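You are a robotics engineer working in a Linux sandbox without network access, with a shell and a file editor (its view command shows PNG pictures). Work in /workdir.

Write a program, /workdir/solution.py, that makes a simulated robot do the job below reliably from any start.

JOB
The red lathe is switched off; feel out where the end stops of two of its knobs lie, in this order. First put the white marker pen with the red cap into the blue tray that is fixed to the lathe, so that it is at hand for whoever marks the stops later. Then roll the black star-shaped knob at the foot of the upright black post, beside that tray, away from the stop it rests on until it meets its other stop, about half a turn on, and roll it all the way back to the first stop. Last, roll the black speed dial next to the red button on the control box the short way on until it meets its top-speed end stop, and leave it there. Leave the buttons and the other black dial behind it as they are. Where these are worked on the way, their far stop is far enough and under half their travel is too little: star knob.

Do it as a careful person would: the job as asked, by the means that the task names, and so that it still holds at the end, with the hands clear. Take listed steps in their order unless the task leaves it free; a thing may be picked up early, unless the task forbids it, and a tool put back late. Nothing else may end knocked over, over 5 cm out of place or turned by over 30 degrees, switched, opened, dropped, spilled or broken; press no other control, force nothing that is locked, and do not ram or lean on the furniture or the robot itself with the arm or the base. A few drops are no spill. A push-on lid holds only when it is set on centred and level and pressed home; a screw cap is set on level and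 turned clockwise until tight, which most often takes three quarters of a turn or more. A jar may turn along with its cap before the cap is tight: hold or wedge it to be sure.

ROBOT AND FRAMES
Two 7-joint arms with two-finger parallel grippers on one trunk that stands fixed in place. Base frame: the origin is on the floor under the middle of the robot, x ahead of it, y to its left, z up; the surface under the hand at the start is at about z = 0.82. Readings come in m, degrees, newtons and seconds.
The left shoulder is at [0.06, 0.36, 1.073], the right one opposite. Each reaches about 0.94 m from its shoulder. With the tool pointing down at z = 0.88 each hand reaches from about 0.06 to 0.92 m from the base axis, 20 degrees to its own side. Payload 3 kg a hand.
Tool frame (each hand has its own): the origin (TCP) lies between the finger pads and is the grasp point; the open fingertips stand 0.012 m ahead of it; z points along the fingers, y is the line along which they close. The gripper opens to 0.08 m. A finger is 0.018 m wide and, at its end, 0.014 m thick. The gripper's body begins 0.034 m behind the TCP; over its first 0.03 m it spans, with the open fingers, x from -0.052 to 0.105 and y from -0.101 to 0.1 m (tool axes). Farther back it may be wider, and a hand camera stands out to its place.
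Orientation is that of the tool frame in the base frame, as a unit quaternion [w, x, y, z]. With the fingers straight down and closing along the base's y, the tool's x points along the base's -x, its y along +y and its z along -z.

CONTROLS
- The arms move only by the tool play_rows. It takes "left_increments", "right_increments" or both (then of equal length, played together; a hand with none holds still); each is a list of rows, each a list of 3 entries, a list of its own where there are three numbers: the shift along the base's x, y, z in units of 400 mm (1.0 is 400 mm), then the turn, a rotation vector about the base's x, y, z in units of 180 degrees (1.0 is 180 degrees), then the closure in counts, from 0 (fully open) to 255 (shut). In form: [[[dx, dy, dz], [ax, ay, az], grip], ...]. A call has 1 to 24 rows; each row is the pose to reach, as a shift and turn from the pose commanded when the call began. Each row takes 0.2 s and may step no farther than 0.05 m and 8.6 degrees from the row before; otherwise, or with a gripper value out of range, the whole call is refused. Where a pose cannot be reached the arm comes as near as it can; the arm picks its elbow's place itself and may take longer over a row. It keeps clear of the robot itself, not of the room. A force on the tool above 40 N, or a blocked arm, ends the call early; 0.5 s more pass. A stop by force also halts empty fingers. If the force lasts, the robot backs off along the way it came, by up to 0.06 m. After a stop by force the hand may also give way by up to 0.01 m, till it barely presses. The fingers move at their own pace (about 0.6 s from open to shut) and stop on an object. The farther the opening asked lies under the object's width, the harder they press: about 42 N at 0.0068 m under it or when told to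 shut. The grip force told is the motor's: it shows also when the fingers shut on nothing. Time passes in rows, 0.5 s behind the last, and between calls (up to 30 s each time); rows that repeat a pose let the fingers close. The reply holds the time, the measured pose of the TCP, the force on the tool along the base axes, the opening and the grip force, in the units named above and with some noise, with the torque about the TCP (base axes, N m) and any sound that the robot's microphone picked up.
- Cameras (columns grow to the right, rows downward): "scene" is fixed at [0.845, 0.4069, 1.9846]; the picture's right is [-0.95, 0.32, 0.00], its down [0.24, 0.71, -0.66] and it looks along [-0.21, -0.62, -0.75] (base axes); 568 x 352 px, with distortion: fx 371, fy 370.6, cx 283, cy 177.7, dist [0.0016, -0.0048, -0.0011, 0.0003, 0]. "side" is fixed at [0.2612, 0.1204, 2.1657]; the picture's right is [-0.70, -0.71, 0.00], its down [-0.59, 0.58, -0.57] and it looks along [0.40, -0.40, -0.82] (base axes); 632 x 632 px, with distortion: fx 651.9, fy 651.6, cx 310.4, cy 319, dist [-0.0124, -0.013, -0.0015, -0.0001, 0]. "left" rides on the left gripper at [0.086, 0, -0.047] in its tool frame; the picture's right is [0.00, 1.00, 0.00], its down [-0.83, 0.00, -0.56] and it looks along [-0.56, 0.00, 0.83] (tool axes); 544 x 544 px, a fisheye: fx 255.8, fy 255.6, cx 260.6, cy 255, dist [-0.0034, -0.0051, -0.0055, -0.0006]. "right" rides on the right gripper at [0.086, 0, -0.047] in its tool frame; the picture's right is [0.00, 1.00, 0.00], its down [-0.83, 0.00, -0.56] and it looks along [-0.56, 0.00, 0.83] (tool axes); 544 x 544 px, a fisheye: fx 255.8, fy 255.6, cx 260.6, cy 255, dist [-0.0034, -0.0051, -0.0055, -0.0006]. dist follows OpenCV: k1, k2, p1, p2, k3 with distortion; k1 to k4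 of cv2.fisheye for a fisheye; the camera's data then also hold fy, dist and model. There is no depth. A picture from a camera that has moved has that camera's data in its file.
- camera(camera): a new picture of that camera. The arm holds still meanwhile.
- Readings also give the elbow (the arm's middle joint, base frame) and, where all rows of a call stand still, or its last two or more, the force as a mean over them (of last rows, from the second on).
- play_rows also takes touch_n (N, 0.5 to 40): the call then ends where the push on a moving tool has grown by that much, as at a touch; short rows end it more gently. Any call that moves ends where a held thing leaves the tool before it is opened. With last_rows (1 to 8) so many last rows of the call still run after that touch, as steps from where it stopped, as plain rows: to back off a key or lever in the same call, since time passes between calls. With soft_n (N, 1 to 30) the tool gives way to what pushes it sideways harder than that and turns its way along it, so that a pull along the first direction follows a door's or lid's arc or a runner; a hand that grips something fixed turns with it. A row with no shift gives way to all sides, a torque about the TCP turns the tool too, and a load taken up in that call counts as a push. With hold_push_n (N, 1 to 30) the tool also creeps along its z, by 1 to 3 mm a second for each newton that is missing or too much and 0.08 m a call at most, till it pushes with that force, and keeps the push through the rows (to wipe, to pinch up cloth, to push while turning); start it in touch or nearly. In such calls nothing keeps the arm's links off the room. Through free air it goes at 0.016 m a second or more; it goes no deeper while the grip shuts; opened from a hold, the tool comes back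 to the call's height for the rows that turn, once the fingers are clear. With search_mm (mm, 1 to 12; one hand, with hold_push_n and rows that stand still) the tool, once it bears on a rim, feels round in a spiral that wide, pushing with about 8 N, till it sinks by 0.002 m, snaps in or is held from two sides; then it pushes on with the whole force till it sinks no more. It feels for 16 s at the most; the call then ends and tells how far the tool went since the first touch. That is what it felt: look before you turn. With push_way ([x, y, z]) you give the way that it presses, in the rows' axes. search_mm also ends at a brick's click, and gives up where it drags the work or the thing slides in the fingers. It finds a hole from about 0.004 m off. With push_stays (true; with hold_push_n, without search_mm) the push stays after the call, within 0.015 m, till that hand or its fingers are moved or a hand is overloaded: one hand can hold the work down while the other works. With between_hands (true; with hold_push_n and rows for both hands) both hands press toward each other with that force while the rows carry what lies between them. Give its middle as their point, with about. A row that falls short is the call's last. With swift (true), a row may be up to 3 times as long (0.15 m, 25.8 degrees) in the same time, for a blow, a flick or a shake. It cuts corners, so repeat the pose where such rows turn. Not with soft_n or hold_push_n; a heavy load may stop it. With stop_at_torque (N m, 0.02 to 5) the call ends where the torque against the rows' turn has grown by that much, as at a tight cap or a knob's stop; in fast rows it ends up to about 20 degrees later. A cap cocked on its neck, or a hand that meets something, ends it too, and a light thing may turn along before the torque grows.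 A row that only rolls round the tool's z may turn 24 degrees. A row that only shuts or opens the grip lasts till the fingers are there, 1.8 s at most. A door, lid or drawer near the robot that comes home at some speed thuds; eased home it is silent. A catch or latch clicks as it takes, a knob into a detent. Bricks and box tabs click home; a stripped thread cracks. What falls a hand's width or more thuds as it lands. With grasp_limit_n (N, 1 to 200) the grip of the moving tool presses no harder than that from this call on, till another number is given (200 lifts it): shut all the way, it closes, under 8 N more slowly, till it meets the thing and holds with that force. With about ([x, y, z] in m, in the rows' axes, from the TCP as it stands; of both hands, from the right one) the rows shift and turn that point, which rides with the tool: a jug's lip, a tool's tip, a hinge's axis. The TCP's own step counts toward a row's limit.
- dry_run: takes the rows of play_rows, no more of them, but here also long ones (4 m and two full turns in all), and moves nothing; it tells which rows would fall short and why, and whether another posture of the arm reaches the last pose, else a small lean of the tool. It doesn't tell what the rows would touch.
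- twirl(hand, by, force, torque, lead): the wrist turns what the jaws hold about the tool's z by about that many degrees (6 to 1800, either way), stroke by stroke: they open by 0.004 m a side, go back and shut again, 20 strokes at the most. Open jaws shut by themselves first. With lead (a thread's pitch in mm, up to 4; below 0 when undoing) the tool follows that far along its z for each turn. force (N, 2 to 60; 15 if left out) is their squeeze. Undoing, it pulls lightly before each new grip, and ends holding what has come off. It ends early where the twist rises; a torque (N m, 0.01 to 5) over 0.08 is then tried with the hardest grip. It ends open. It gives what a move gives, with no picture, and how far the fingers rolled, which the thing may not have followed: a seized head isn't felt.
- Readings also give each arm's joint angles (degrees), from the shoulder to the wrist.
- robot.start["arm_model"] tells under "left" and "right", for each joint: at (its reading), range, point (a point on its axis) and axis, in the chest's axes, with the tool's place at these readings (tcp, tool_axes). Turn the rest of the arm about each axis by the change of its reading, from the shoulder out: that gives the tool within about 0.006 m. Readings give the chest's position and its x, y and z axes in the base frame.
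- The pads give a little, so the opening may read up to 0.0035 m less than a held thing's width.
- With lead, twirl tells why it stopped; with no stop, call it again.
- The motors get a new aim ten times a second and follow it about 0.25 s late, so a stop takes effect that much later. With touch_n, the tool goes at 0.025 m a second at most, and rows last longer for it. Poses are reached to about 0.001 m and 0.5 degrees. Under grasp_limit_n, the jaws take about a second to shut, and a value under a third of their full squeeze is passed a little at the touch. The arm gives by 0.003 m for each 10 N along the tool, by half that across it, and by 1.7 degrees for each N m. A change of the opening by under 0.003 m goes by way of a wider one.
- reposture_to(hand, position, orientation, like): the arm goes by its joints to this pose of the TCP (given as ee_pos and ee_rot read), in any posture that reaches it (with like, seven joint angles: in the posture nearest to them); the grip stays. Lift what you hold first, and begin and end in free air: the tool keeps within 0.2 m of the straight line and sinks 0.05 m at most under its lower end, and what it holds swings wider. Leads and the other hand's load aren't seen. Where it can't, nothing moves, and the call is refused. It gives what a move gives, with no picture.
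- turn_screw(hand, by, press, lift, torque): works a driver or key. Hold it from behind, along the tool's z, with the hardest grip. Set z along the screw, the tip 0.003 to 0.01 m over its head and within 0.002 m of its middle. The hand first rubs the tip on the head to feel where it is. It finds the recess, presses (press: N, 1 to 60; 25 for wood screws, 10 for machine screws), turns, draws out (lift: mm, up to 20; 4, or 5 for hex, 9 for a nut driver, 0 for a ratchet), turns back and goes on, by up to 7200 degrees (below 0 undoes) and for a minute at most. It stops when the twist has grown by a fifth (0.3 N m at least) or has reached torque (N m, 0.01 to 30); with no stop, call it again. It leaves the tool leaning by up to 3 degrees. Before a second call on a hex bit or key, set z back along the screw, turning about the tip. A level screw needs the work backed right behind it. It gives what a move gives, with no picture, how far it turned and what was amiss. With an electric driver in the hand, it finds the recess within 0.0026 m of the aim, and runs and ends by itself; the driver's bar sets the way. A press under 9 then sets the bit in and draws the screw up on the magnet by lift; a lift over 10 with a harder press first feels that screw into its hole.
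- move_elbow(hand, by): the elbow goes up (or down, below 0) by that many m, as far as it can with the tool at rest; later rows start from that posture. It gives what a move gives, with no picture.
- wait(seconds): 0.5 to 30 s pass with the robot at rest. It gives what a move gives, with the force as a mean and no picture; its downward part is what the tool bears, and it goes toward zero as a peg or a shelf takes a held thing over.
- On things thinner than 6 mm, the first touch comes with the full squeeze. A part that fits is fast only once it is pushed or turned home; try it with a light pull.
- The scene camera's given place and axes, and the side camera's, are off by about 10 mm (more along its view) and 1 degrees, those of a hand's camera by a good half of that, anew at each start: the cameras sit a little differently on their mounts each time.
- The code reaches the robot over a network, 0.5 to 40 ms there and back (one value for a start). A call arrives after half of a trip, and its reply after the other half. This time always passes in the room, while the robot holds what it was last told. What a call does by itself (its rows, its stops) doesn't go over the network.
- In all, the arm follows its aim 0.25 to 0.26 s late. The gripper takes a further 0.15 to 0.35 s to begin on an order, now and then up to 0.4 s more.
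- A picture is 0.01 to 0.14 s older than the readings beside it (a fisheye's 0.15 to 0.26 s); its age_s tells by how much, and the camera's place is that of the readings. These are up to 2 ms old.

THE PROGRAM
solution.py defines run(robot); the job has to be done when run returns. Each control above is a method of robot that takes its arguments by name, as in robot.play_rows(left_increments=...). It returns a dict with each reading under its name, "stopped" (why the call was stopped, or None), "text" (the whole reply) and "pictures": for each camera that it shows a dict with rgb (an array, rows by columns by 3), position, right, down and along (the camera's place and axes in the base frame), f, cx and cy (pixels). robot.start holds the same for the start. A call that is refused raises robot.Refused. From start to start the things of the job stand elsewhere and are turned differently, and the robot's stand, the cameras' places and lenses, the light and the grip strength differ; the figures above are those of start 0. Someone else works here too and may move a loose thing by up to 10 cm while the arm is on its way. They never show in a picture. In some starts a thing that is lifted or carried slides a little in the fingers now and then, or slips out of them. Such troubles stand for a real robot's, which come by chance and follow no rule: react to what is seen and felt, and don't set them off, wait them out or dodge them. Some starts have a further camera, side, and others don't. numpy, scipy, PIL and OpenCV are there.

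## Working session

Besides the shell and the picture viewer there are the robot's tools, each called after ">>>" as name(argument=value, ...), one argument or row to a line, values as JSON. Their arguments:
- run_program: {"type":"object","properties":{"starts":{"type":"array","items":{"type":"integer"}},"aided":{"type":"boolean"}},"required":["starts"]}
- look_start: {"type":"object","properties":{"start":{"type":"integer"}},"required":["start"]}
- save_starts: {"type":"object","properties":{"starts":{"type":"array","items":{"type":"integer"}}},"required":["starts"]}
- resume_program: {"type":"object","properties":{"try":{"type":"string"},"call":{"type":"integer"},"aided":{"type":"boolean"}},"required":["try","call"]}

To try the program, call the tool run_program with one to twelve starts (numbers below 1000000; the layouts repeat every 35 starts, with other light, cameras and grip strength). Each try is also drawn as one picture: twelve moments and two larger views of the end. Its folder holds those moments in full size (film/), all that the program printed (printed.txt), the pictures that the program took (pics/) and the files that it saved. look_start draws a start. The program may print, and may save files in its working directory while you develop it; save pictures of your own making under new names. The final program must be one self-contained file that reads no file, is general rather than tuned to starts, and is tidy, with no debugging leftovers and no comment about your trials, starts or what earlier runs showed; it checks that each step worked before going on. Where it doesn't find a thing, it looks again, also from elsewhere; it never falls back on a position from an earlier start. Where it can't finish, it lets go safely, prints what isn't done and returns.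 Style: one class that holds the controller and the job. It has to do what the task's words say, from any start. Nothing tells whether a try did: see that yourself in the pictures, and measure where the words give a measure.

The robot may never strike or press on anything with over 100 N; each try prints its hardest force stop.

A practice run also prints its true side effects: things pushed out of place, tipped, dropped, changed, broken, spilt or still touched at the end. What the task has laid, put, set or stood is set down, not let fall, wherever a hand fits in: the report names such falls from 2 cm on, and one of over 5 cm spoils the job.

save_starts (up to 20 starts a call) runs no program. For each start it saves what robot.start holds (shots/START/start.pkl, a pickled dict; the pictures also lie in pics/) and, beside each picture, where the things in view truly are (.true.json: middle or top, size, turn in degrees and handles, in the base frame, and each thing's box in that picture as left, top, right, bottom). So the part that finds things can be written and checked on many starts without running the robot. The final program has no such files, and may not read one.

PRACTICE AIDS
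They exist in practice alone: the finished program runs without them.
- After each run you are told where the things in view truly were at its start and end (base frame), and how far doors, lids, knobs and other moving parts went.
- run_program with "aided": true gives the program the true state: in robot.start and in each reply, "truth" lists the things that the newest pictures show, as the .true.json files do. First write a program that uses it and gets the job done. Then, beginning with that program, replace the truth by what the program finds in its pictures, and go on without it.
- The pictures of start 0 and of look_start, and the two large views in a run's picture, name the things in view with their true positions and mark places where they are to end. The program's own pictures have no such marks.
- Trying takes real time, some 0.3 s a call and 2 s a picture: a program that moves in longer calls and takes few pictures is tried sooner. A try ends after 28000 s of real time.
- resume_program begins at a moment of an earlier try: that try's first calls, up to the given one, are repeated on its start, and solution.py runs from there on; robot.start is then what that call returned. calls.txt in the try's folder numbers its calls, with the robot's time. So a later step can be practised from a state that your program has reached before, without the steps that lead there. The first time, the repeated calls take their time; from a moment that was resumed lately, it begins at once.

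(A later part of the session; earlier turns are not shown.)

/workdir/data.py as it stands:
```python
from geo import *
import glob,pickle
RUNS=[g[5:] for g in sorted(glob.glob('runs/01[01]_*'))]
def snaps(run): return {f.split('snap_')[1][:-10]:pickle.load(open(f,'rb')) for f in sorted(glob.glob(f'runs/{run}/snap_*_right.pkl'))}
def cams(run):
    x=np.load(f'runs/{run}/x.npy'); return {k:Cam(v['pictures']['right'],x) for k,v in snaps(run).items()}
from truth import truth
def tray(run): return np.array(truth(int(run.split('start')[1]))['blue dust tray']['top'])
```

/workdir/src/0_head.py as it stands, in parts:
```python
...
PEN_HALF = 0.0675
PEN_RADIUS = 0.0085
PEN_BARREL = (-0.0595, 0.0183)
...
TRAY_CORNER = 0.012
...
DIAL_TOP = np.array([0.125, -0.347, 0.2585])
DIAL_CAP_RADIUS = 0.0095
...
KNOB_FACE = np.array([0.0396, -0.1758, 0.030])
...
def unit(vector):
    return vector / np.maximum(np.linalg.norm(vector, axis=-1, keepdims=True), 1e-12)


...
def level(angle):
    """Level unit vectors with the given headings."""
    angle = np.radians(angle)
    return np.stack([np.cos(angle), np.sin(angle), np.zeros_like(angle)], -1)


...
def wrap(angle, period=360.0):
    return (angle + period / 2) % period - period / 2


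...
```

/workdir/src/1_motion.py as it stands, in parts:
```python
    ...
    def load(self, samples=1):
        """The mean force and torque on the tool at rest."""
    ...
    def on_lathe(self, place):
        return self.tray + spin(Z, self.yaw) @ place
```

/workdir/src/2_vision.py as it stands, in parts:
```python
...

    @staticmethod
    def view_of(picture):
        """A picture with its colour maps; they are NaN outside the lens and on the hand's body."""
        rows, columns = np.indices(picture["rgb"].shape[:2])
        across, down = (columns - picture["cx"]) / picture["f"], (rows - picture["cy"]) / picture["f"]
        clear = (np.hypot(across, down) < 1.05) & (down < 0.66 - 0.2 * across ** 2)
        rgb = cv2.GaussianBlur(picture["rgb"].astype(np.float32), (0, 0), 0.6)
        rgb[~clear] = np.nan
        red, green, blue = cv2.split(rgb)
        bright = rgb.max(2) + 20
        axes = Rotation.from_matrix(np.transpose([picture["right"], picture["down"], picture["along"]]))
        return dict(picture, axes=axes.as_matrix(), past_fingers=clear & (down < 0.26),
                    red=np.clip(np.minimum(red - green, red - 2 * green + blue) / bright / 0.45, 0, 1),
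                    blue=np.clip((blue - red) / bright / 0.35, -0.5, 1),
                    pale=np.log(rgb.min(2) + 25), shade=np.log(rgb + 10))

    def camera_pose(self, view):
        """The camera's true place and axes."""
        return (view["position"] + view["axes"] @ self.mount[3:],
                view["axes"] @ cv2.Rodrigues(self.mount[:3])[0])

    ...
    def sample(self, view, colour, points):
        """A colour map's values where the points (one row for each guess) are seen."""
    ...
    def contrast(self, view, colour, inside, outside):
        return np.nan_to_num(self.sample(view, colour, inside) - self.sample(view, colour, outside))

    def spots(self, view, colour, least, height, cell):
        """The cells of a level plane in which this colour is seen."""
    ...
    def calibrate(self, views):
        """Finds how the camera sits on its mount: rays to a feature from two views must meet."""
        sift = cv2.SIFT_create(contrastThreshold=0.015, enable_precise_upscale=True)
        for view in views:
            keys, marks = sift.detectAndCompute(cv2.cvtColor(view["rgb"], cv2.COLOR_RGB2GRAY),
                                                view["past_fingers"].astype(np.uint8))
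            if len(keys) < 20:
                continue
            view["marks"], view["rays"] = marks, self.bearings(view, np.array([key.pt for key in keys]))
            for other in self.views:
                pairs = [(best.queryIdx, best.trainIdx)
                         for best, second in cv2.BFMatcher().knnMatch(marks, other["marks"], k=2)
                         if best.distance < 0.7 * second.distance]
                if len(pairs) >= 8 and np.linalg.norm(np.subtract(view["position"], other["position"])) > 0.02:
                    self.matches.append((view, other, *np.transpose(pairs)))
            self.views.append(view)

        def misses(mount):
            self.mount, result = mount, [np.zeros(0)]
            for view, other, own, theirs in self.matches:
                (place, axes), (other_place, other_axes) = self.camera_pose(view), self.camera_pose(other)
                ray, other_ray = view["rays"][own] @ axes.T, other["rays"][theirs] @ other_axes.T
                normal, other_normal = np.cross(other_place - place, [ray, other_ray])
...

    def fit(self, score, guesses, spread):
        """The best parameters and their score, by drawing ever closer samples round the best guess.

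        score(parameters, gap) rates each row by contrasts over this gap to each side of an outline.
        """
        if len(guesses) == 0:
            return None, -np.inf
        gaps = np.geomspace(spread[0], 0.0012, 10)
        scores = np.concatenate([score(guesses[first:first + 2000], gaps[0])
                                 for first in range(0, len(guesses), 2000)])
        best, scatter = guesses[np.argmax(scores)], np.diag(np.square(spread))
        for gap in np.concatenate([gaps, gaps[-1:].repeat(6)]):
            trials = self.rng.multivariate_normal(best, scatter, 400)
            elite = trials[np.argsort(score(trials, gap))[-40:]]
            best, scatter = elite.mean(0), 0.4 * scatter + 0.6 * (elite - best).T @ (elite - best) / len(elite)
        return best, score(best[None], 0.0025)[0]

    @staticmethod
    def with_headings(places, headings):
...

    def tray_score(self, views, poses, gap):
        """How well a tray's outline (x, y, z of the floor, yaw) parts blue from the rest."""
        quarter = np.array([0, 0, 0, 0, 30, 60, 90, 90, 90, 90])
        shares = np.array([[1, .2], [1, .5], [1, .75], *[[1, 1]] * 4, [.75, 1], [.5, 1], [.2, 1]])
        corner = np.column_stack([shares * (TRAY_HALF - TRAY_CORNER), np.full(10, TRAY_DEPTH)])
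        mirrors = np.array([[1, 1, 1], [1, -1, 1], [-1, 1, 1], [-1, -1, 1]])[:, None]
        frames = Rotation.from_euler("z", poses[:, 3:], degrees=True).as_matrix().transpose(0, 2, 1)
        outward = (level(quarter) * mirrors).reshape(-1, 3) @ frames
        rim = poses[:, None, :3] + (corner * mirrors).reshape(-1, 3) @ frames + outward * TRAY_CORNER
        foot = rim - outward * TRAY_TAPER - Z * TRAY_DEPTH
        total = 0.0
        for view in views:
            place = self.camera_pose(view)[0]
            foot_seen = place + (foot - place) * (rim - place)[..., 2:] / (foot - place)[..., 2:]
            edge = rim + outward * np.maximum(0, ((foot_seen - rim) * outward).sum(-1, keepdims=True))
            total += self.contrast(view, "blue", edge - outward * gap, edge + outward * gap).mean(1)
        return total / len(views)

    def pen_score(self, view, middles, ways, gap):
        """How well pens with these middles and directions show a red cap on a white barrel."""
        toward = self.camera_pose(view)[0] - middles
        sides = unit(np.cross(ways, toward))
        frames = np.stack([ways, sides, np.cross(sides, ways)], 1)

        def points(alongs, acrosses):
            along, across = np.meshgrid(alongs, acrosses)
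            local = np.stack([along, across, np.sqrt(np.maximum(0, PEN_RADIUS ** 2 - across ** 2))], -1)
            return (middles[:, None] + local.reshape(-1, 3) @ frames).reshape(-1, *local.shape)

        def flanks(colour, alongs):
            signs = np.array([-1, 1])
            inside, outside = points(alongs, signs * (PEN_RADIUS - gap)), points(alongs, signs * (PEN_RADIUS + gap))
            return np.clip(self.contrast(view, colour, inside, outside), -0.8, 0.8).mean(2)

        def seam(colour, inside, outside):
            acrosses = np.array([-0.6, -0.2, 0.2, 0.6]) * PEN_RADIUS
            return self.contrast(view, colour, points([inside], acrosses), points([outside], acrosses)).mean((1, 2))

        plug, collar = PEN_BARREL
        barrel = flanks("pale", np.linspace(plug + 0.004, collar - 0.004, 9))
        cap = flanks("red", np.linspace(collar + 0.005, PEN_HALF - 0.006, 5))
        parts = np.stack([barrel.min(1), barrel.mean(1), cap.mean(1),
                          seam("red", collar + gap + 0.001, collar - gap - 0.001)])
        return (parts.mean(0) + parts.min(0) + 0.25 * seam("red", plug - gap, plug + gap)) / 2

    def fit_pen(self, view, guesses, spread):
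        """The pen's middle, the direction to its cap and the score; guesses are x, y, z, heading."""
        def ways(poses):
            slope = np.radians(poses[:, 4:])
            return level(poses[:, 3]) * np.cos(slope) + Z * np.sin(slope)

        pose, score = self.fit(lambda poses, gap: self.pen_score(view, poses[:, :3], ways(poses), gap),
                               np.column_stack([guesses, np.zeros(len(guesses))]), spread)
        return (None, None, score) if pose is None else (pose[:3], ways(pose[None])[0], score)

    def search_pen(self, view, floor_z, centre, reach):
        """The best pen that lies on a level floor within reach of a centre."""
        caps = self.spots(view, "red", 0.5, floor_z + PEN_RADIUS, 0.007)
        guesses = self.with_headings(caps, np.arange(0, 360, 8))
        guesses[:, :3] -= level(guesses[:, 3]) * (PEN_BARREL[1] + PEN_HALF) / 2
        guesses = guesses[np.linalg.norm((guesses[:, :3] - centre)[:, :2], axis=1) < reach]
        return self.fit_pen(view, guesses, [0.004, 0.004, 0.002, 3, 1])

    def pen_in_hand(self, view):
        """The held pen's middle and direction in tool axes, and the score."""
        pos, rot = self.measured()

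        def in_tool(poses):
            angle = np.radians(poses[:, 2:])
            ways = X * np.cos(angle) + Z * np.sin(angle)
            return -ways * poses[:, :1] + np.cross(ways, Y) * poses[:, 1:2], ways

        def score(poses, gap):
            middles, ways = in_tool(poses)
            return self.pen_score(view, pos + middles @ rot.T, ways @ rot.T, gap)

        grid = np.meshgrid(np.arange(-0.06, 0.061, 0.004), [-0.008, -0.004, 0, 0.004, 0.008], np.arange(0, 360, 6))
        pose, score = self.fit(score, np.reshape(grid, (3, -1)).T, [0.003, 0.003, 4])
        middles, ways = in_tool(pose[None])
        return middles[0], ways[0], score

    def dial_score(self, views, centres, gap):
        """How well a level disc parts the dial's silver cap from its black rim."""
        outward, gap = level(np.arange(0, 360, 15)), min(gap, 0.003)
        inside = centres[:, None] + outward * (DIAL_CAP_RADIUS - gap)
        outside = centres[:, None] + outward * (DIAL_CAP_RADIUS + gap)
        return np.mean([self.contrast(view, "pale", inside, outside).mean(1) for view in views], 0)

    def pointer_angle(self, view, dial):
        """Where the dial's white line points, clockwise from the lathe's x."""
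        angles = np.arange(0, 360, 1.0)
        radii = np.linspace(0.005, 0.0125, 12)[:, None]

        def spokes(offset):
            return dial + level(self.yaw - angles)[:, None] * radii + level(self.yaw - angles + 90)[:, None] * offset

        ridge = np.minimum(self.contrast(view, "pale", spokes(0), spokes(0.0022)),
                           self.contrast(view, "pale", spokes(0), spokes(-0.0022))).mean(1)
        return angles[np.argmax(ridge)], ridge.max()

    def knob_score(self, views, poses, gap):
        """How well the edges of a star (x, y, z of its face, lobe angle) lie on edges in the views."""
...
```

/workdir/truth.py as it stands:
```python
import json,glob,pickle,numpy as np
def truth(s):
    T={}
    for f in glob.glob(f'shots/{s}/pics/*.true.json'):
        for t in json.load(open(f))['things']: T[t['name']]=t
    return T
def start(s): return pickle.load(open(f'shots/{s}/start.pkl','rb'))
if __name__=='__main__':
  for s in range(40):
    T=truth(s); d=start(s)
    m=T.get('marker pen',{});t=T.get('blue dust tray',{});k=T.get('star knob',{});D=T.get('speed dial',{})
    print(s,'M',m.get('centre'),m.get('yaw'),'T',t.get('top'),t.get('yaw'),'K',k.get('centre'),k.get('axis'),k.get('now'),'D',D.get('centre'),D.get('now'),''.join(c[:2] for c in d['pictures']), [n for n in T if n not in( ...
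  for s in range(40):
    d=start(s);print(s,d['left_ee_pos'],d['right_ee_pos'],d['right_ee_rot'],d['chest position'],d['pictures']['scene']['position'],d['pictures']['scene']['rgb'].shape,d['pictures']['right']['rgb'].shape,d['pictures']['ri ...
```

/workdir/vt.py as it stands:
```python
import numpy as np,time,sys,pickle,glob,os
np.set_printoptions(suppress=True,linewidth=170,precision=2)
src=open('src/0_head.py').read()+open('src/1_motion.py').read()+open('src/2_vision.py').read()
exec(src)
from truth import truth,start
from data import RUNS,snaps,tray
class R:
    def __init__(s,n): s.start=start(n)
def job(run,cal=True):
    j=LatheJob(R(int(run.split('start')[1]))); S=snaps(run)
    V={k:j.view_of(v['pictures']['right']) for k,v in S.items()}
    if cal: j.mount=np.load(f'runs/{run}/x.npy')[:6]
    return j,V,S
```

View /workdir/v/c.png

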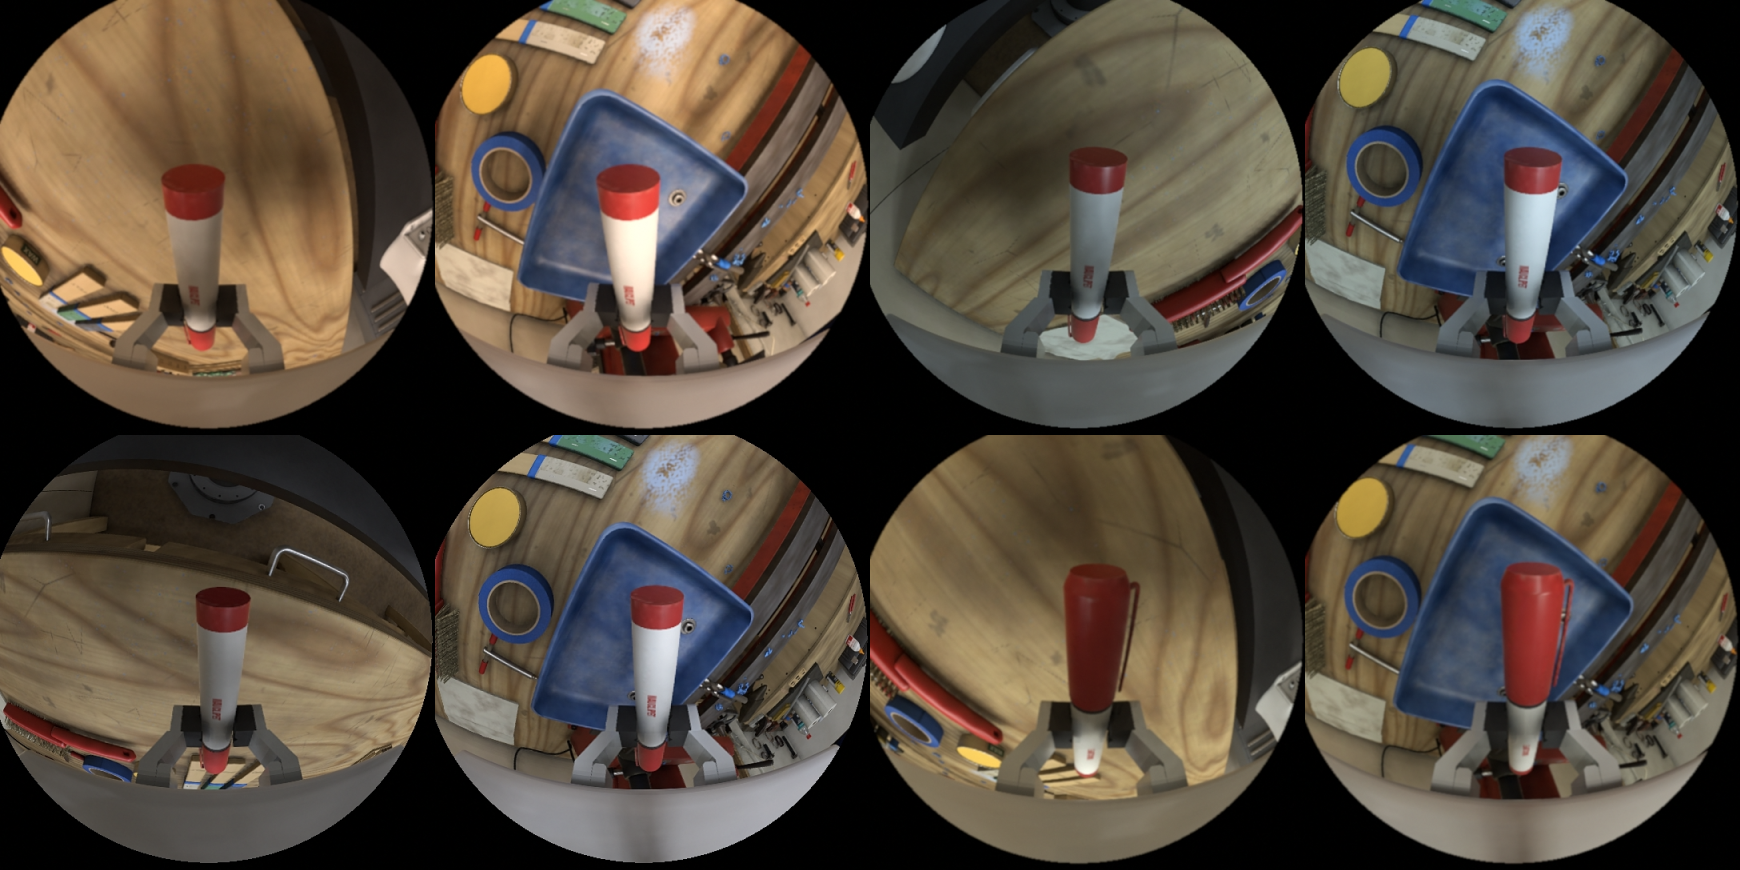

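```bash
cd /workdir && python3 - <<'E'
s=open('src/2_vision.py').read()
def rep(a,b):
    global s
    assert s.count(a)==1,(s.count(a),a)
    s=s.replace(a,b)
a=s.index('    def fit(self'); b=s.index('    @staticmethod\n    def with_headings')
s=s[:a]+'''    def fit(self, score, guesses, spread):
        """The best parameters and their score, bred from the best guesses in ever finer steps.

        score(parameters, gap) rates each row by contrasts over this gap to each side of an outline.
        """
        def fittest(trials, gap):
            scores = [score(trials[first:first + 2000], gap) for first in range(0, len(trials), 2000)]
            return trials[np.argsort(np.concatenate(scores))[-40:]]

        elite = fittest(guesses, spread[0])
        for scale in np.geomspace(1, 0.05, 18):
            parent, one, other = elite[self.rng.integers(len(elite), size=(3, 400))]
            children = (parent + (one - other) * self.rng.uniform(0, 0.8, (400, 1))
                        + self.rng.normal(size=parent.shape) * spread * scale * 0.6)
            elite = fittest(np.vstack([elite, children]), max(spread[0] * scale, 0.0013))
        return elite[-1], score(elite[-1:], 0.0025)[0]

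'''+s[b:]
rep('''past_fingers=clear & (down < 0.26),''','''clear=clear,''')
rep('''view["past_fingers"].astype(np.uint8))''','''view["clear"].astype(np.uint8))''')
rep('''                         if best.distance < 0.7 * second.distance]
''','''                         if best.distance < 0.7 * second.distance
                         and view["rays"][best.queryIdx] @ other["rays"][best.trainIdx] < 0.9999]
''')
rep('''        """How well a tray's outline (x, y, z of the floor, yaw) parts blue from the rest."""''','''        """How well a tray's outline (x, y, z of the floor, yaw, swell) parts blue from the rest."""''')
rep('''        frames = Rotation.from_euler("z", poses[:, 3:], degrees=True).as_matrix().transpose(0, 2, 1)
        outward = (level''','''        frames = Rotation.from_euler("z", poses[:, 3:4], degrees=True).as_matrix().transpose(0, 2, 1)
        outward = (level''')
rep('''@ frames + outward * TRAY_CORNER
''','''@ frames
        rim += outward * (TRAY_CORNER + poses[:, None, 4:])
''')
rep('''        plug, collar = PEN_BARREL
''','''        def tip(sign):
            face_seen = np.sign((toward * ways).sum(1, keepdims=True) * sign - PEN_HALF)
            edge = middles + ways * sign * PEN_HALF - frames[:, 2] * face_seen * 0.85 * PEN_RADIUS
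            beyond = unit(ways * sign - frames[:, 2] * face_seen) * gap
            return self.contrast(view, "red", (edge - beyond)[:, None], (edge + beyond)[:, None])[:, 0]

        plug, collar = PEN_BARREL
''')
rep('''        return (parts.mean(0) + parts.min(0) + 0.25 * seam("red", plug - gap, plug + gap)) / 2''','''        ends = seam("red", plug - gap, plug + gap) + tip(1) / 2 + tip(-1) / 2
        return (parts.mean(0) + parts.min(0) + ends / 4) / 2''')
a=s.index('    def fit_pen('); b=s.index('    def pen_in_hand')
s=s[:a]+'''    def search_pen(self, view, floor_z, centre, reach, loose=False):
        """The best pen within reach of a centre: its middle, the direction to its cap, its score.

        It lies on a level floor, or if loose, maybe aslant on something over that floor.
        """
        def ways(poses):
            slope = np.radians(poses[:, 4:])
            return level(poses[:, 3]) * np.cos(slope) + Z * np.sin(slope)

        guesses = self.grid(self.spots(view, "red", 0.5, floor_z + PEN_RADIUS, 0.007), np.arange(0, 360, 8), [0])
        guesses[:, :3] -= ways(guesses) * (PEN_BARREL[1] + PEN_HALF) / 2
        guesses = guesses[np.linalg.norm((guesses[:, :3] - centre)[:, :2], axis=1) < reach]
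        if len(guesses) == 0:
            return centre, X, 0.0
        pose, score = self.fit(lambda poses, gap: self.pen_score(view, poses[:, :3], ways(poses), gap),
                               guesses, [0.005, 0.005, 0.01 * loose, 5, 8 * loose])
        return pose[:3], ways(pose[None])[0], score

'''+s[b:]
a=s.index('    @staticmethod\n    def with_headings'); b=s.index('    def tray_score')
s=s[:a]+'''    @staticmethod
    def grid(rows, *columns):
        """Each row, continued with each combination of the further columns' values."""
        rest = np.reshape(np.meshgrid(*columns), (len(columns), -1)).T
        return np.hstack([np.repeat(rows, len(rest), 0), np.tile(rest, (len(rows), 1))])

'''+s[b:]
rep('''        grid = np.meshgrid(np.arange(-0.06, 0.061, 0.004), [-0.008, -0.004, 0, 0.004, 0.008], np.arange(0, 360, 6))
        pose, score = self.fit(score, np.reshape(grid, (3, -1)).T, [0.003, 0.003, 4])
''','''        guesses = self.grid(np.arange(-0.06, 0.061, 0.003)[:, None], np.linspace(-0.012, 0.012, 9), np.arange(0, 360, 4))
        pose, score = self.fit(score, guesses, [0.004, 0.003, 4])
''')
a=s.index('    def dial_score'); b=s.index('    def pointer_angle')
s=s[:a]+'''    def disc_score(self, views, colour, discs, gap):
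        """How well level discs (x, y, z, radius) part this colour from the rest."""
        outward, gap = level(np.arange(0, 360, 15)), min(gap, 0.003)
        rim = discs[:, None, :3] + outward * discs[:, None, 3:]
        return np.mean([self.contrast(view, colour, rim - outward * gap, rim + outward * gap).mean(1)
                        for view in views], 0)

'''+s[b:]
open('src/2_vision.py','w').write(s)
E
cat > t.py <<'E'
from vt import *
def pen(S,k): 
    p=[t for t in S[k]['truth'] if t['name']=='marker pen']; return (np.array(p[0]['centre']),p[0]['yaw']) if p else (np.zeros(3),0)
def hd(w): return np.degrees(np.arctan2(w[1],w[0]))
f=lambda x:' '.join(f'{v:4.1f}' for v in np.ravel(x))
for run in RUNS[int(sys.argv[1])::2]:
    j,V,S=job(run,False); T=tray(run); t=time.time()
    cal=lambda:f((j.mount-np.load(f'runs/{run}/x.npy')[:6])*([57.3]*3+[1e3]*3))
    j.calibrate([V[k] for k in 's0 s1 s2 s5 s6 s7'.split()]); print(run,'cal',cal(),round(time.time()-t,1),end=' ')
    p,sc=j.fit(lambda P,gap:j.tray_score([V[k] for k in 's0 s1 s2 s5 s6'.split()],P,gap),np.array([[*(T+[.015,-.01,.01]),-3,0]]),[0.012,0.012,0.012,3,0.001])
    print('  tray',f((p[:3]-T)*1e3),f(p[3]),f(p[4]*1e3),f'{sc:.2f}'); j.tray=p[:3]; j.yaw=p[3]
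    print('  pen',end=' ')
    for k in ('s7','h00','n0','r'):
        c,y=pen(S,k)
        m,w,sc=j.search_pen(V[k],0.82 if k[0]!='r' else T[2],np.array([0.4,-0.15,0]) if k[0]!='r' else T,0.5 if k[0]!='r' else 0.1)
        m2,w2,sc2=j.search_pen(V[k],0.82 if k[0]!='r' else T[2],m,0.05,True)
        print(k,f((m-c)[:2]*1e3),f(wrap(hd(w)-y)),f'{sc:.2f} (',f((m2-m)[2]*1e3),f(np.degrees(w2[2])),f'{sc2:.2f})',end=' | ')
    print('\n  none',[round(float(j.search_pen(V[k],0.82,np.array([0.4,-0.15,0]),0.6)[2]),2) for k in 's0 s5 s6 d0'.split()],end=' ')
    for k in ('g0','c0'):
        if k in V:
            pc=V[k]; rot=pc['axes']@np.array([[0,1,0],[-0.83,0,-0.56],[-0.56,0,0.83]]); rot=Rotation.from_matrix(rot).as_matrix(); pos=pc['position']-rot@[0.086,0,-0.047]
            j.measured=lambda:(pos,rot)
            m,w,sc=j.pen_in_hand(pc); print(k,f(m*1e3),f(np.degrees(np.arctan2(w[2],w[0]))),f'{sc:.2f}','true',f(rot.T@(pen(S,k)[0]-pos)*1e3),end=' | ')
    j.calibrate([V[k] for k in 'h00 k0 k1 k2'.split()]); print('\n  cal',cal(),end=' ')
    k,sc=j.fit(lambda P,gap:j.knob_score([V[k] for k in ('k0','k1','k2')],P,gap),j.grid(j.on_lathe(KNOB_FACE)[None],np.arange(0,90,5)),[0.002,0.002,0.002,5])
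    print('  knob',f((k[:3]-T-KNOB_FACE)*1e3),f(k[3]),f'{sc:.2f}',end=' | ')
    j.calibrate([V[k] for k in 's4 d0 d1'.split()])
    d,sc=j.fit(lambda P,gap:j.disc_score([V['d0'],V['d1'],V['s4']],'pale',P,gap),j.grid(j.on_lathe(DIAL_TOP)[None]+[.004,.004,0],[DIAL_CAP_RADIUS]),[0.005]*3+[0.0005])
    print('dial',f((d[:3]-T-DIAL_TOP)*1e3),f(d[3]*1e3),f'{sc:.2f}',[j.pointer_angle(V[k],d[:3])[0].item() for k in 's4 d0 d1 d2 d3'.split()])
E
export OMP_NUM_THREADS=1; python3 t.py 0 > /tmp/a & python3 t.py 1 > /tmp/b; wait; cat /tmp/a /tmp/b
```

```text
010_start1 cal  0.0  0.0  0.0 -0.2  0.3 -0.5 4.0   tray -0.7 -1.6  1.0 -0.3  0.3 0.89
  pen s7  0.8  1.0 -0.1 0.92 ( 16.2  3.1 0.91) | h00  1.6  0.6 -0.1 0.99 (  3.4 -2.0 1.00) | n0  3.6 -0.4  0.3 0.84 (  2.5 -0.5 0.97) | r  4.8 -3.6  0.7 0.70 (  5.2  1.6 0.89) | 
  none [0.22, 0.29, 0.22, 0.29] g0 -0.6 -0.0  5.1 -177.5 0.79 true  0.5 -1.6  6.0 | c0  0.1  0.0  4.2 -180.0 0.69 true  0.6 -1.1  5.8 | 
  cal  0.0 -0.0  0.0 -0.1  0.1 -0.0   knob  1.1 -0.4 -1.2 23.3 0.56 | dial -0.7 -0.1 -0.7 10.1 1.19 [96.0, 94.0, 98.0, 133.0, 133.0]
010_start3 cal  0.0 -0.0  0.0  0.3  0.5 -0.1 3.1   tray -0.8 -1.6  1.5 -0.3 -0.2 0.88
  pen s7  0.7 -0.2  0.2 0.90 (  7.5 -7.0 0.92) | h00  0.7  0.1  0.4 0.99 ( -0.4 -2.8 0.97) | n0  1.3  0.4  0.6 0.85 ( -1.4 -2.5 0.92) | r  1.2  0.1  0.7 0.88 ( -0.5 -3.5 0.91) | 
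  none [0.2, 0.27, 0.21, 0.22] g0 -0.7 -0.0  7.3 -1.9 0.70 true  0.3  1.5  5.9 | c0 -2.1  0.0 10.2  1.2 0.81 true -0.3  1.5  8.5 | 
  cal -0.0 -0.0  0.0 -0.0 -0.1 -0.1   knob  2.5 -0.7 -0.8 22.6 0.54 | dial -0.3 -0.4 -1.2 10.2 1.14 [95.0, 94.0, 97.0, 136.0, 136.0]
011_start13 cal  0.0 -0.0  0.0  0.0  1.1 -1.0 3.6   tray -1.4 -2.0  1.6 -0.3  0.5 0.91
  pen s7 -1.8 -1.1 -0.2 0.96 (  9.9 -11.3 0.99) | h00 -1.2 -1.1  0.2 0.94 (  0.6 -2.4 0.97) | n0  0.1 -3.8  1.0 0.63 ( -3.2 -3.4 0.73) | r -0.2 -1.1 -0.2 0.79 (  0.2 -4.5 0.98) | 
  none [0.22, 0.3, 0.22, 0.21] g0  0.8  0.0 -2.5 159.1 0.02 true -48.7 -34.8 82.3 | 
  cal -0.0  0.0  0.0 -0.2  0.3 -0.5   knob  2.0 -0.6 -0.8 22.9 0.46 | dial -1.1 -0.6 -1.0 10.3 1.12 [95.0, 95.0, 98.0, 133.0, 134.0]
011_start26 cal  0.1 -0.0  0.0  0.0  0.8 -0.1 4.7   tray -0.7 -0.3  0.3  0.1  1.3 0.90
  pen s7  1.4  1.1 -0.4 0.92 ( 13.9 -6.4 0.94) | h00  2.1  0.6 -0.2 0.99 (  4.1 -3.3 1.00) | n0  2.2  0.5 -0.1 0.94 (  2.8 -1.5 0.94) | r  2.0 -0.6 -0.2 0.96 (  1.3  1.7 0.96) | 
  none [0.22, 0.27, 0.19, 0.25] g0 -1.7 -0.0  5.8 -178.1 0.56 true -0.1 -1.0  6.2 | c0 -0.4 -0.0  4.8 -178.7 0.66 true -0.9 -1.2  6.4 | 
  cal  0.0 -0.0  0.0  0.1  0.2 -0.2   knob  1.8 -0.3 -0.8 23.4 0.58 | dial -0.4 -0.0 -1.1 10.1 1.19 [97.0, 94.0, 98.0, 134.0, 134.0]
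011_start33 cal  0.1  0.0 -0.0  0.1  0.7  0.4 4.4   tray -0.2 -1.2  0.6 -0.4  0.3 0.92
  pen s7  1.8 -1.0 -0.3 0.97 ( 10.9 -5.6 0.98) | h00  1.5 -0.1 -0.1 0.97 ( -0.4 -1.6 0.95) | n0  1.8 -0.0  0.1 0.85 ( -1.9 -2.1 0.88) | r  0.3 -1.2  0.1 0.77 (  5.8 -2.1 0.90) | 
  none [0.23, 0.24, 0.22, 0.23] g0 -1.4 -0.0  6.5 -0.4 0.78 true  0.6  2.0  7.1 | c0 -0.7 -0.0  6.5 -1.1 0.67 true  0.4  1.4  6.5 | 
  cal  0.0 -0.0 -0.0  0.2  0.2  0.5   knob  2.0 -0.9 -0.5 22.9 0.54 | dial  0.2 -0.4 -1.5 10.1 1.21 [95.0, 95.0, 98.0, 132.0, 135.0]
010_start12 cal  0.1  0.0 -0.0 -0.1  0.9 -0.1 4.3   tray -0.6 -1.1  0.2 -0.2  0.6 0.95
  pen s7 -0.4 -0.6  0.4 0.96 ( 16.1  3.4 0.94) | h00 -0.5 -1.4  0.6 0.96 ( -0.1 -2.0 0.96) | n0 -0.5 -2.0  0.6 0.85 ( -1.3 -1.7 0.86) | r  0.5 -1.3 -0.1 0.85 ( -0.7 -4.3 0.97) | 
  none [0.22, 0.31, 0.23, 0.23] g0 -1.2 -0.0  6.9 -1.6 0.68 true  0.1  1.2  5.7 | c0 -0.9 -0.0  5.8 -0.9 0.62 true  0.5  1.5  4.4 | 
  cal  0.1  0.0 -0.0 -0.1  0.8  0.2   knob  1.2 -0.8 -0.8 23.9 0.56 | dial -0.7 -0.2 -1.1 10.1 1.16 [97.0, 94.0, 98.0, 135.0, 135.0]
010_start5 cal  0.1 -0.1  0.1  0.2  1.0 -0.9 3.8   tray -1.1 -1.0  1.0 -0.6 -0.2 0.89
  pen s7 -0.6  0.5  0.3 0.88 ( 15.7 16.6 0.88) | h00  0.4 -0.4  0.5 0.96 (  0.1 -1.6 0.98) | n0  1.5 -0.4  0.6 0.84 ( -2.2 -2.4 0.87) | r  1.1 -0.8  1.0 0.85 ( -0.2 -1.8 0.89) | 
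  none [0.22, 0.29, 0.24, 0.24] g0 -0.9 -0.0  6.5 -0.4 0.71 true  1.2  1.6  6.5 | c0 -0.2  0.0  8.8  0.4 0.65 true  0.8  1.2  8.3 | 
  cal  0.0 -0.0  0.1  0.2  0.1 -0.4   knob  1.7 -0.5 -0.8 24.3 0.56 | dial -0.6  0.1 -1.3 10.1 1.17 [95.0, 94.0, 98.0, 134.0, 134.0]
011_start20 cal  0.0 -0.0  0.0  0.2  0.3  0.2 3.8   tray -0.2 -0.7 -0.3 -0.0  0.9 0.91
  pen s7  1.1  2.4 -0.2 0.69 ( -0.5 30.2 0.83) | h00  0.6  2.0 -0.4 0.96 (  4.9 -2.8 1.01) | n0  1.2  2.3 -0.5 0.97 (  2.2 -0.4 0.98) | r  4.9 -3.6  0.6 0.74 (  4.6  0.9 0.97) | 
  none [0.2, 0.3, 0.23, 0.27] g0 -0.1  0.0  6.3 -178.8 0.65 true  0.9 -1.2  6.5 | c0  0.3 -0.0  7.4 180.0 0.73 true  0.6 -1.1  8.2 | 
  cal  0.0 -0.0  0.0  0.1  0.1  0.1   knob  1.4 -0.1 -0.3 24.8 0.61 | dial  0.1  0.1 -1.3 10.1 1.20 [97.0, 96.0, 99.0, 135.0, 134.0]
011_start28 cal  0.1  0.0 -0.0 -0.1  1.1  0.3 4.1   tray -0.7 -1.0  0.5 -0.4 -0.0 0.84
  pen s7 -1.2  2.0 -0.7 0.88 ( 15.4 -5.5 0.92) | h00 -0.7  1.8 -0.4 0.98 (  4.4 -2.1 1.02) | n0 -0.1  2.5 -0.4 0.95 (  2.6 -0.4 0.97) | r  3.9 -4.3 -1.1 0.56 (  4.9  2.1 0.76) | 
  none [0.21, 0.23, 0.24, 0.2] g0 -35.6  0.0 13.5 170.2 0.51 true  0.3 -1.8  5.4 | c0 35.5  0.0  7.9  2.2 0.55 true  0.2 -0.6  5.1 | 
  cal  0.1 -0.0  0.0 -0.0  0.3  0.6   knob  1.9 -0.4 -0.9 23.2 0.57 | dial -0.1 -0.1 -1.5 10.3 1.09 [94.0, 95.0, 97.0, 133.0, 135.0]
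011_start9 cal  0.0  0.0 -0.0 -0.2  0.5 -0.1 4.5   tray -0.6 -1.2  0.3  0.0  0.4 0.90
  pen s7  1.1 -1.8 -0.0 0.95 ( 14.0 -3.3 0.92) | h00  1.2 -1.0  0.6 0.96 ( -0.5 -2.3 0.96) | n0  1.4 -0.6  0.6 0.82 ( -1.3 -1.9 0.87) | r  0.0 -1.8  0.2 0.65 (  1.6 -3.4 0.88) | 
  none [0.22, 0.3, 0.21, 0.25] g0  0.3  0.0  6.5 -0.9 0.68 true  1.4  0.9  5.7 | c0  2.8  0.0  4.1 -3.0 0.71 true  2.1  1.2  5.2 | 
  cal  0.0 -0.0  0.0  0.0  0.2  0.1   knob  1.5 -0.3 -0.6 24.4 0.59 | dial  0.0 -0.1 -1.6 10.0 1.15 [95.0, 96.0, 99.0, 134.0, 134.0]
```

```bash
cd /workdir && sed -i 's/pale=np.log(rgb.min(2) + 25)/pale=np.log((rgb.min(2) + 20) ** 2 \/ bright)/' src/2_vision.py && cat > t.py <<'E'
from vt import *
def cross(x,y,lo,hi):
    m=(x>=lo)&(x<=hi);x=x[m];y=y[m]; h=(y[:3].mean()+y[-3:].mean())/2; i=np.nonzero(np.diff(np.sign(y-h)))[0]
    return x[i[0]]*1e3 if len(i) else np.nan
for run in RUNS:
    j,V,S=job(run)
    for k in ('h00','n0'):
        p=[t for t in S[k]['truth'] if t['name']=='marker pen'][0]; w=level(float(p['yaw'])); c=np.array(p['centre']); c[2]=0.8288
        side=np.cross(Z,w); c=c+side*0.0013
        to=j.camera_pose(V[k])[0]-c; s=unit(np.cross(w,to)); fc=np.cross(s,w)
        x=np.arange(-0.08,0.08,0.0001)
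        top=c+x[:,None]*w+fc*0.0085; bot=c+x[:,None]*w-fc*0.0085
        r=j.sample(V[k],'red',top[None])[0]; rb=j.sample(V[k],'red',bot[None])[0]; pl=j.sample(V[k],'pale',top[None])[0]
        u=np.arange(-0.014,0.014,0.0001); o=[]
        for col,a in (('pale',-0.05),('pale',-0.02),('pale',0.01),('red',0.023),('red',0.045)):
            q=j.sample(V[k],col,(c+a*w+u[:,None]*s)[None])[0]; l,h=cross(u,q,-0.012,-0.005),cross(u,q,0.005,0.012); o+=[(h-l)/2]
        print(run[4:],k,round(to@w,2),np.array([cross(x,r,-0.064,-0.056),cross(x,pl,0.013,0.0185),cross(x,r,0.016,0.024)]),'ends top',np.array([cross(x,r,-0.073,-0.063),cross(x,r,0.06,0.073)]),'bot',np.array([cross(x,rb,-0.073,-0.063),cross(x,rb,0.06,0.073)]),np.array(o))
E
python3 t.py 2>&1 | grep -v Warn
```

```text
start1 h00 -0.05 [-59.4  18.   21. ] ends top [-67.6  67. ] bot [-70.1  61.1] [8.15 8.   8.1  9.8  9.1 ]
start1 n0 -0.09 [-59.6  18.1  21.3] ends top [-70.   66.7] bot [-66.9   nan] [8.3  8.2  8.4  8.55 9.9 ]
start12 h00 0.04 [-59.6  17.9  20.1] ends top [-67.5  67.1] bot [-72.1  70.3] [ 8.2   8.3   8.15  8.95 10.  ]
start12 n0 0.08 [-59.   17.9  20. ] ends top [-66.6  69.8] bot [ nan 67.1] [ 8.3   8.35  8.35  9.65 10.  ]
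start3 h00 0.04 [-60.4  17.8  20.1] ends top [-67.2  67.2] bot [-72.2  70.4] [8.45 8.4  8.5  8.8  9.7 ]
start3 n0 0.08 [-60.9  17.5  19.5] ends top [-67.6  69.4] bot [ nan 66.8] [8.5  8.5  8.45 8.65 9.15]
start5 h00 0.05 [-59.3  18.   20.4] ends top [-66.4  67.5] bot [-72.   70.1] [8.25 8.25 8.35 8.95 9.65]
start5 n0 0.09 [-58.7  17.9  20.2] ends top [-66.   70.4] bot [ nan 66.7] [8.25 8.25 8.2  8.7  8.85]
start13 h00 0.05 [-60.   17.9  20.3] ends top [-67.7  67.2] bot [-72.4  69.8] [8.35 8.3  8.2  8.8  9.9 ]
start13 n0 0.13 [-60.7  15.5  21.4] ends top [-68.4  68.2] bot [ nan 65.3] [8.8  8.3  7.75 9.1  9.4 ]
start20 h00 -0.05 [-59.4  17.9  20.9] ends top [-68.2  67.3] bot [-70.1  68.5] [8.45 8.45 8.45 9.8  9.95]
start20 n0 -0.09 [-59.5  17.9  21.5] ends top [-71.4  67.1] bot [-67.2   nan] [ 8.5   8.35  8.35  7.45 10.  ]
start26 h00 -0.05 [-59.7  17.9  20.5] ends top [-67.5  66.4] bot [-70.  nan] [8.45 8.55 8.65 9.4  9.1 ]
start26 n0 -0.09 [-60.   17.6  20.3] ends top [-70.6  64.6] bot [-67.2   nan] [8.55 8.5  8.55 8.6  8.4 ]
start28 h00 -0.05 [-60.   18.   20.7] ends top [-68.1  67.2] bot [-70.  nan] [ 8.5   8.55  8.4  10.15  9.8 ]
start28 n0 -0.09 [-60.1  18.   20.6] ends top [-72.2  67.2] bot [-67.7   nan] [8.65 8.55 8.55 9.6  9.6 ]
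start33 h00 0.05 [-60.1  17.8  20.1] ends top [-67.5  67.3] bot [-72.3  68.8] [8.3  8.15 8.4  9.15 9.75]
start33 n0 0.09 [-60.2  17.5  19.7] ends top [-68.2  71.4] bot [ nan 66.9] [8.3  8.3  8.3  8.9  8.75]
start9 h00 0.05 [-59.7  17.9  20.3] ends top [-67.5  67.5] bot [-72.3  70.2] [8.1  8.2  8.3  8.9  9.75]
start9 n0 0.09 [-59.6  17.7  20.1] ends top [-67.5  70.5] bot [ nan 67.2] [8.3  8.3  8.25 8.7  9.85]
```

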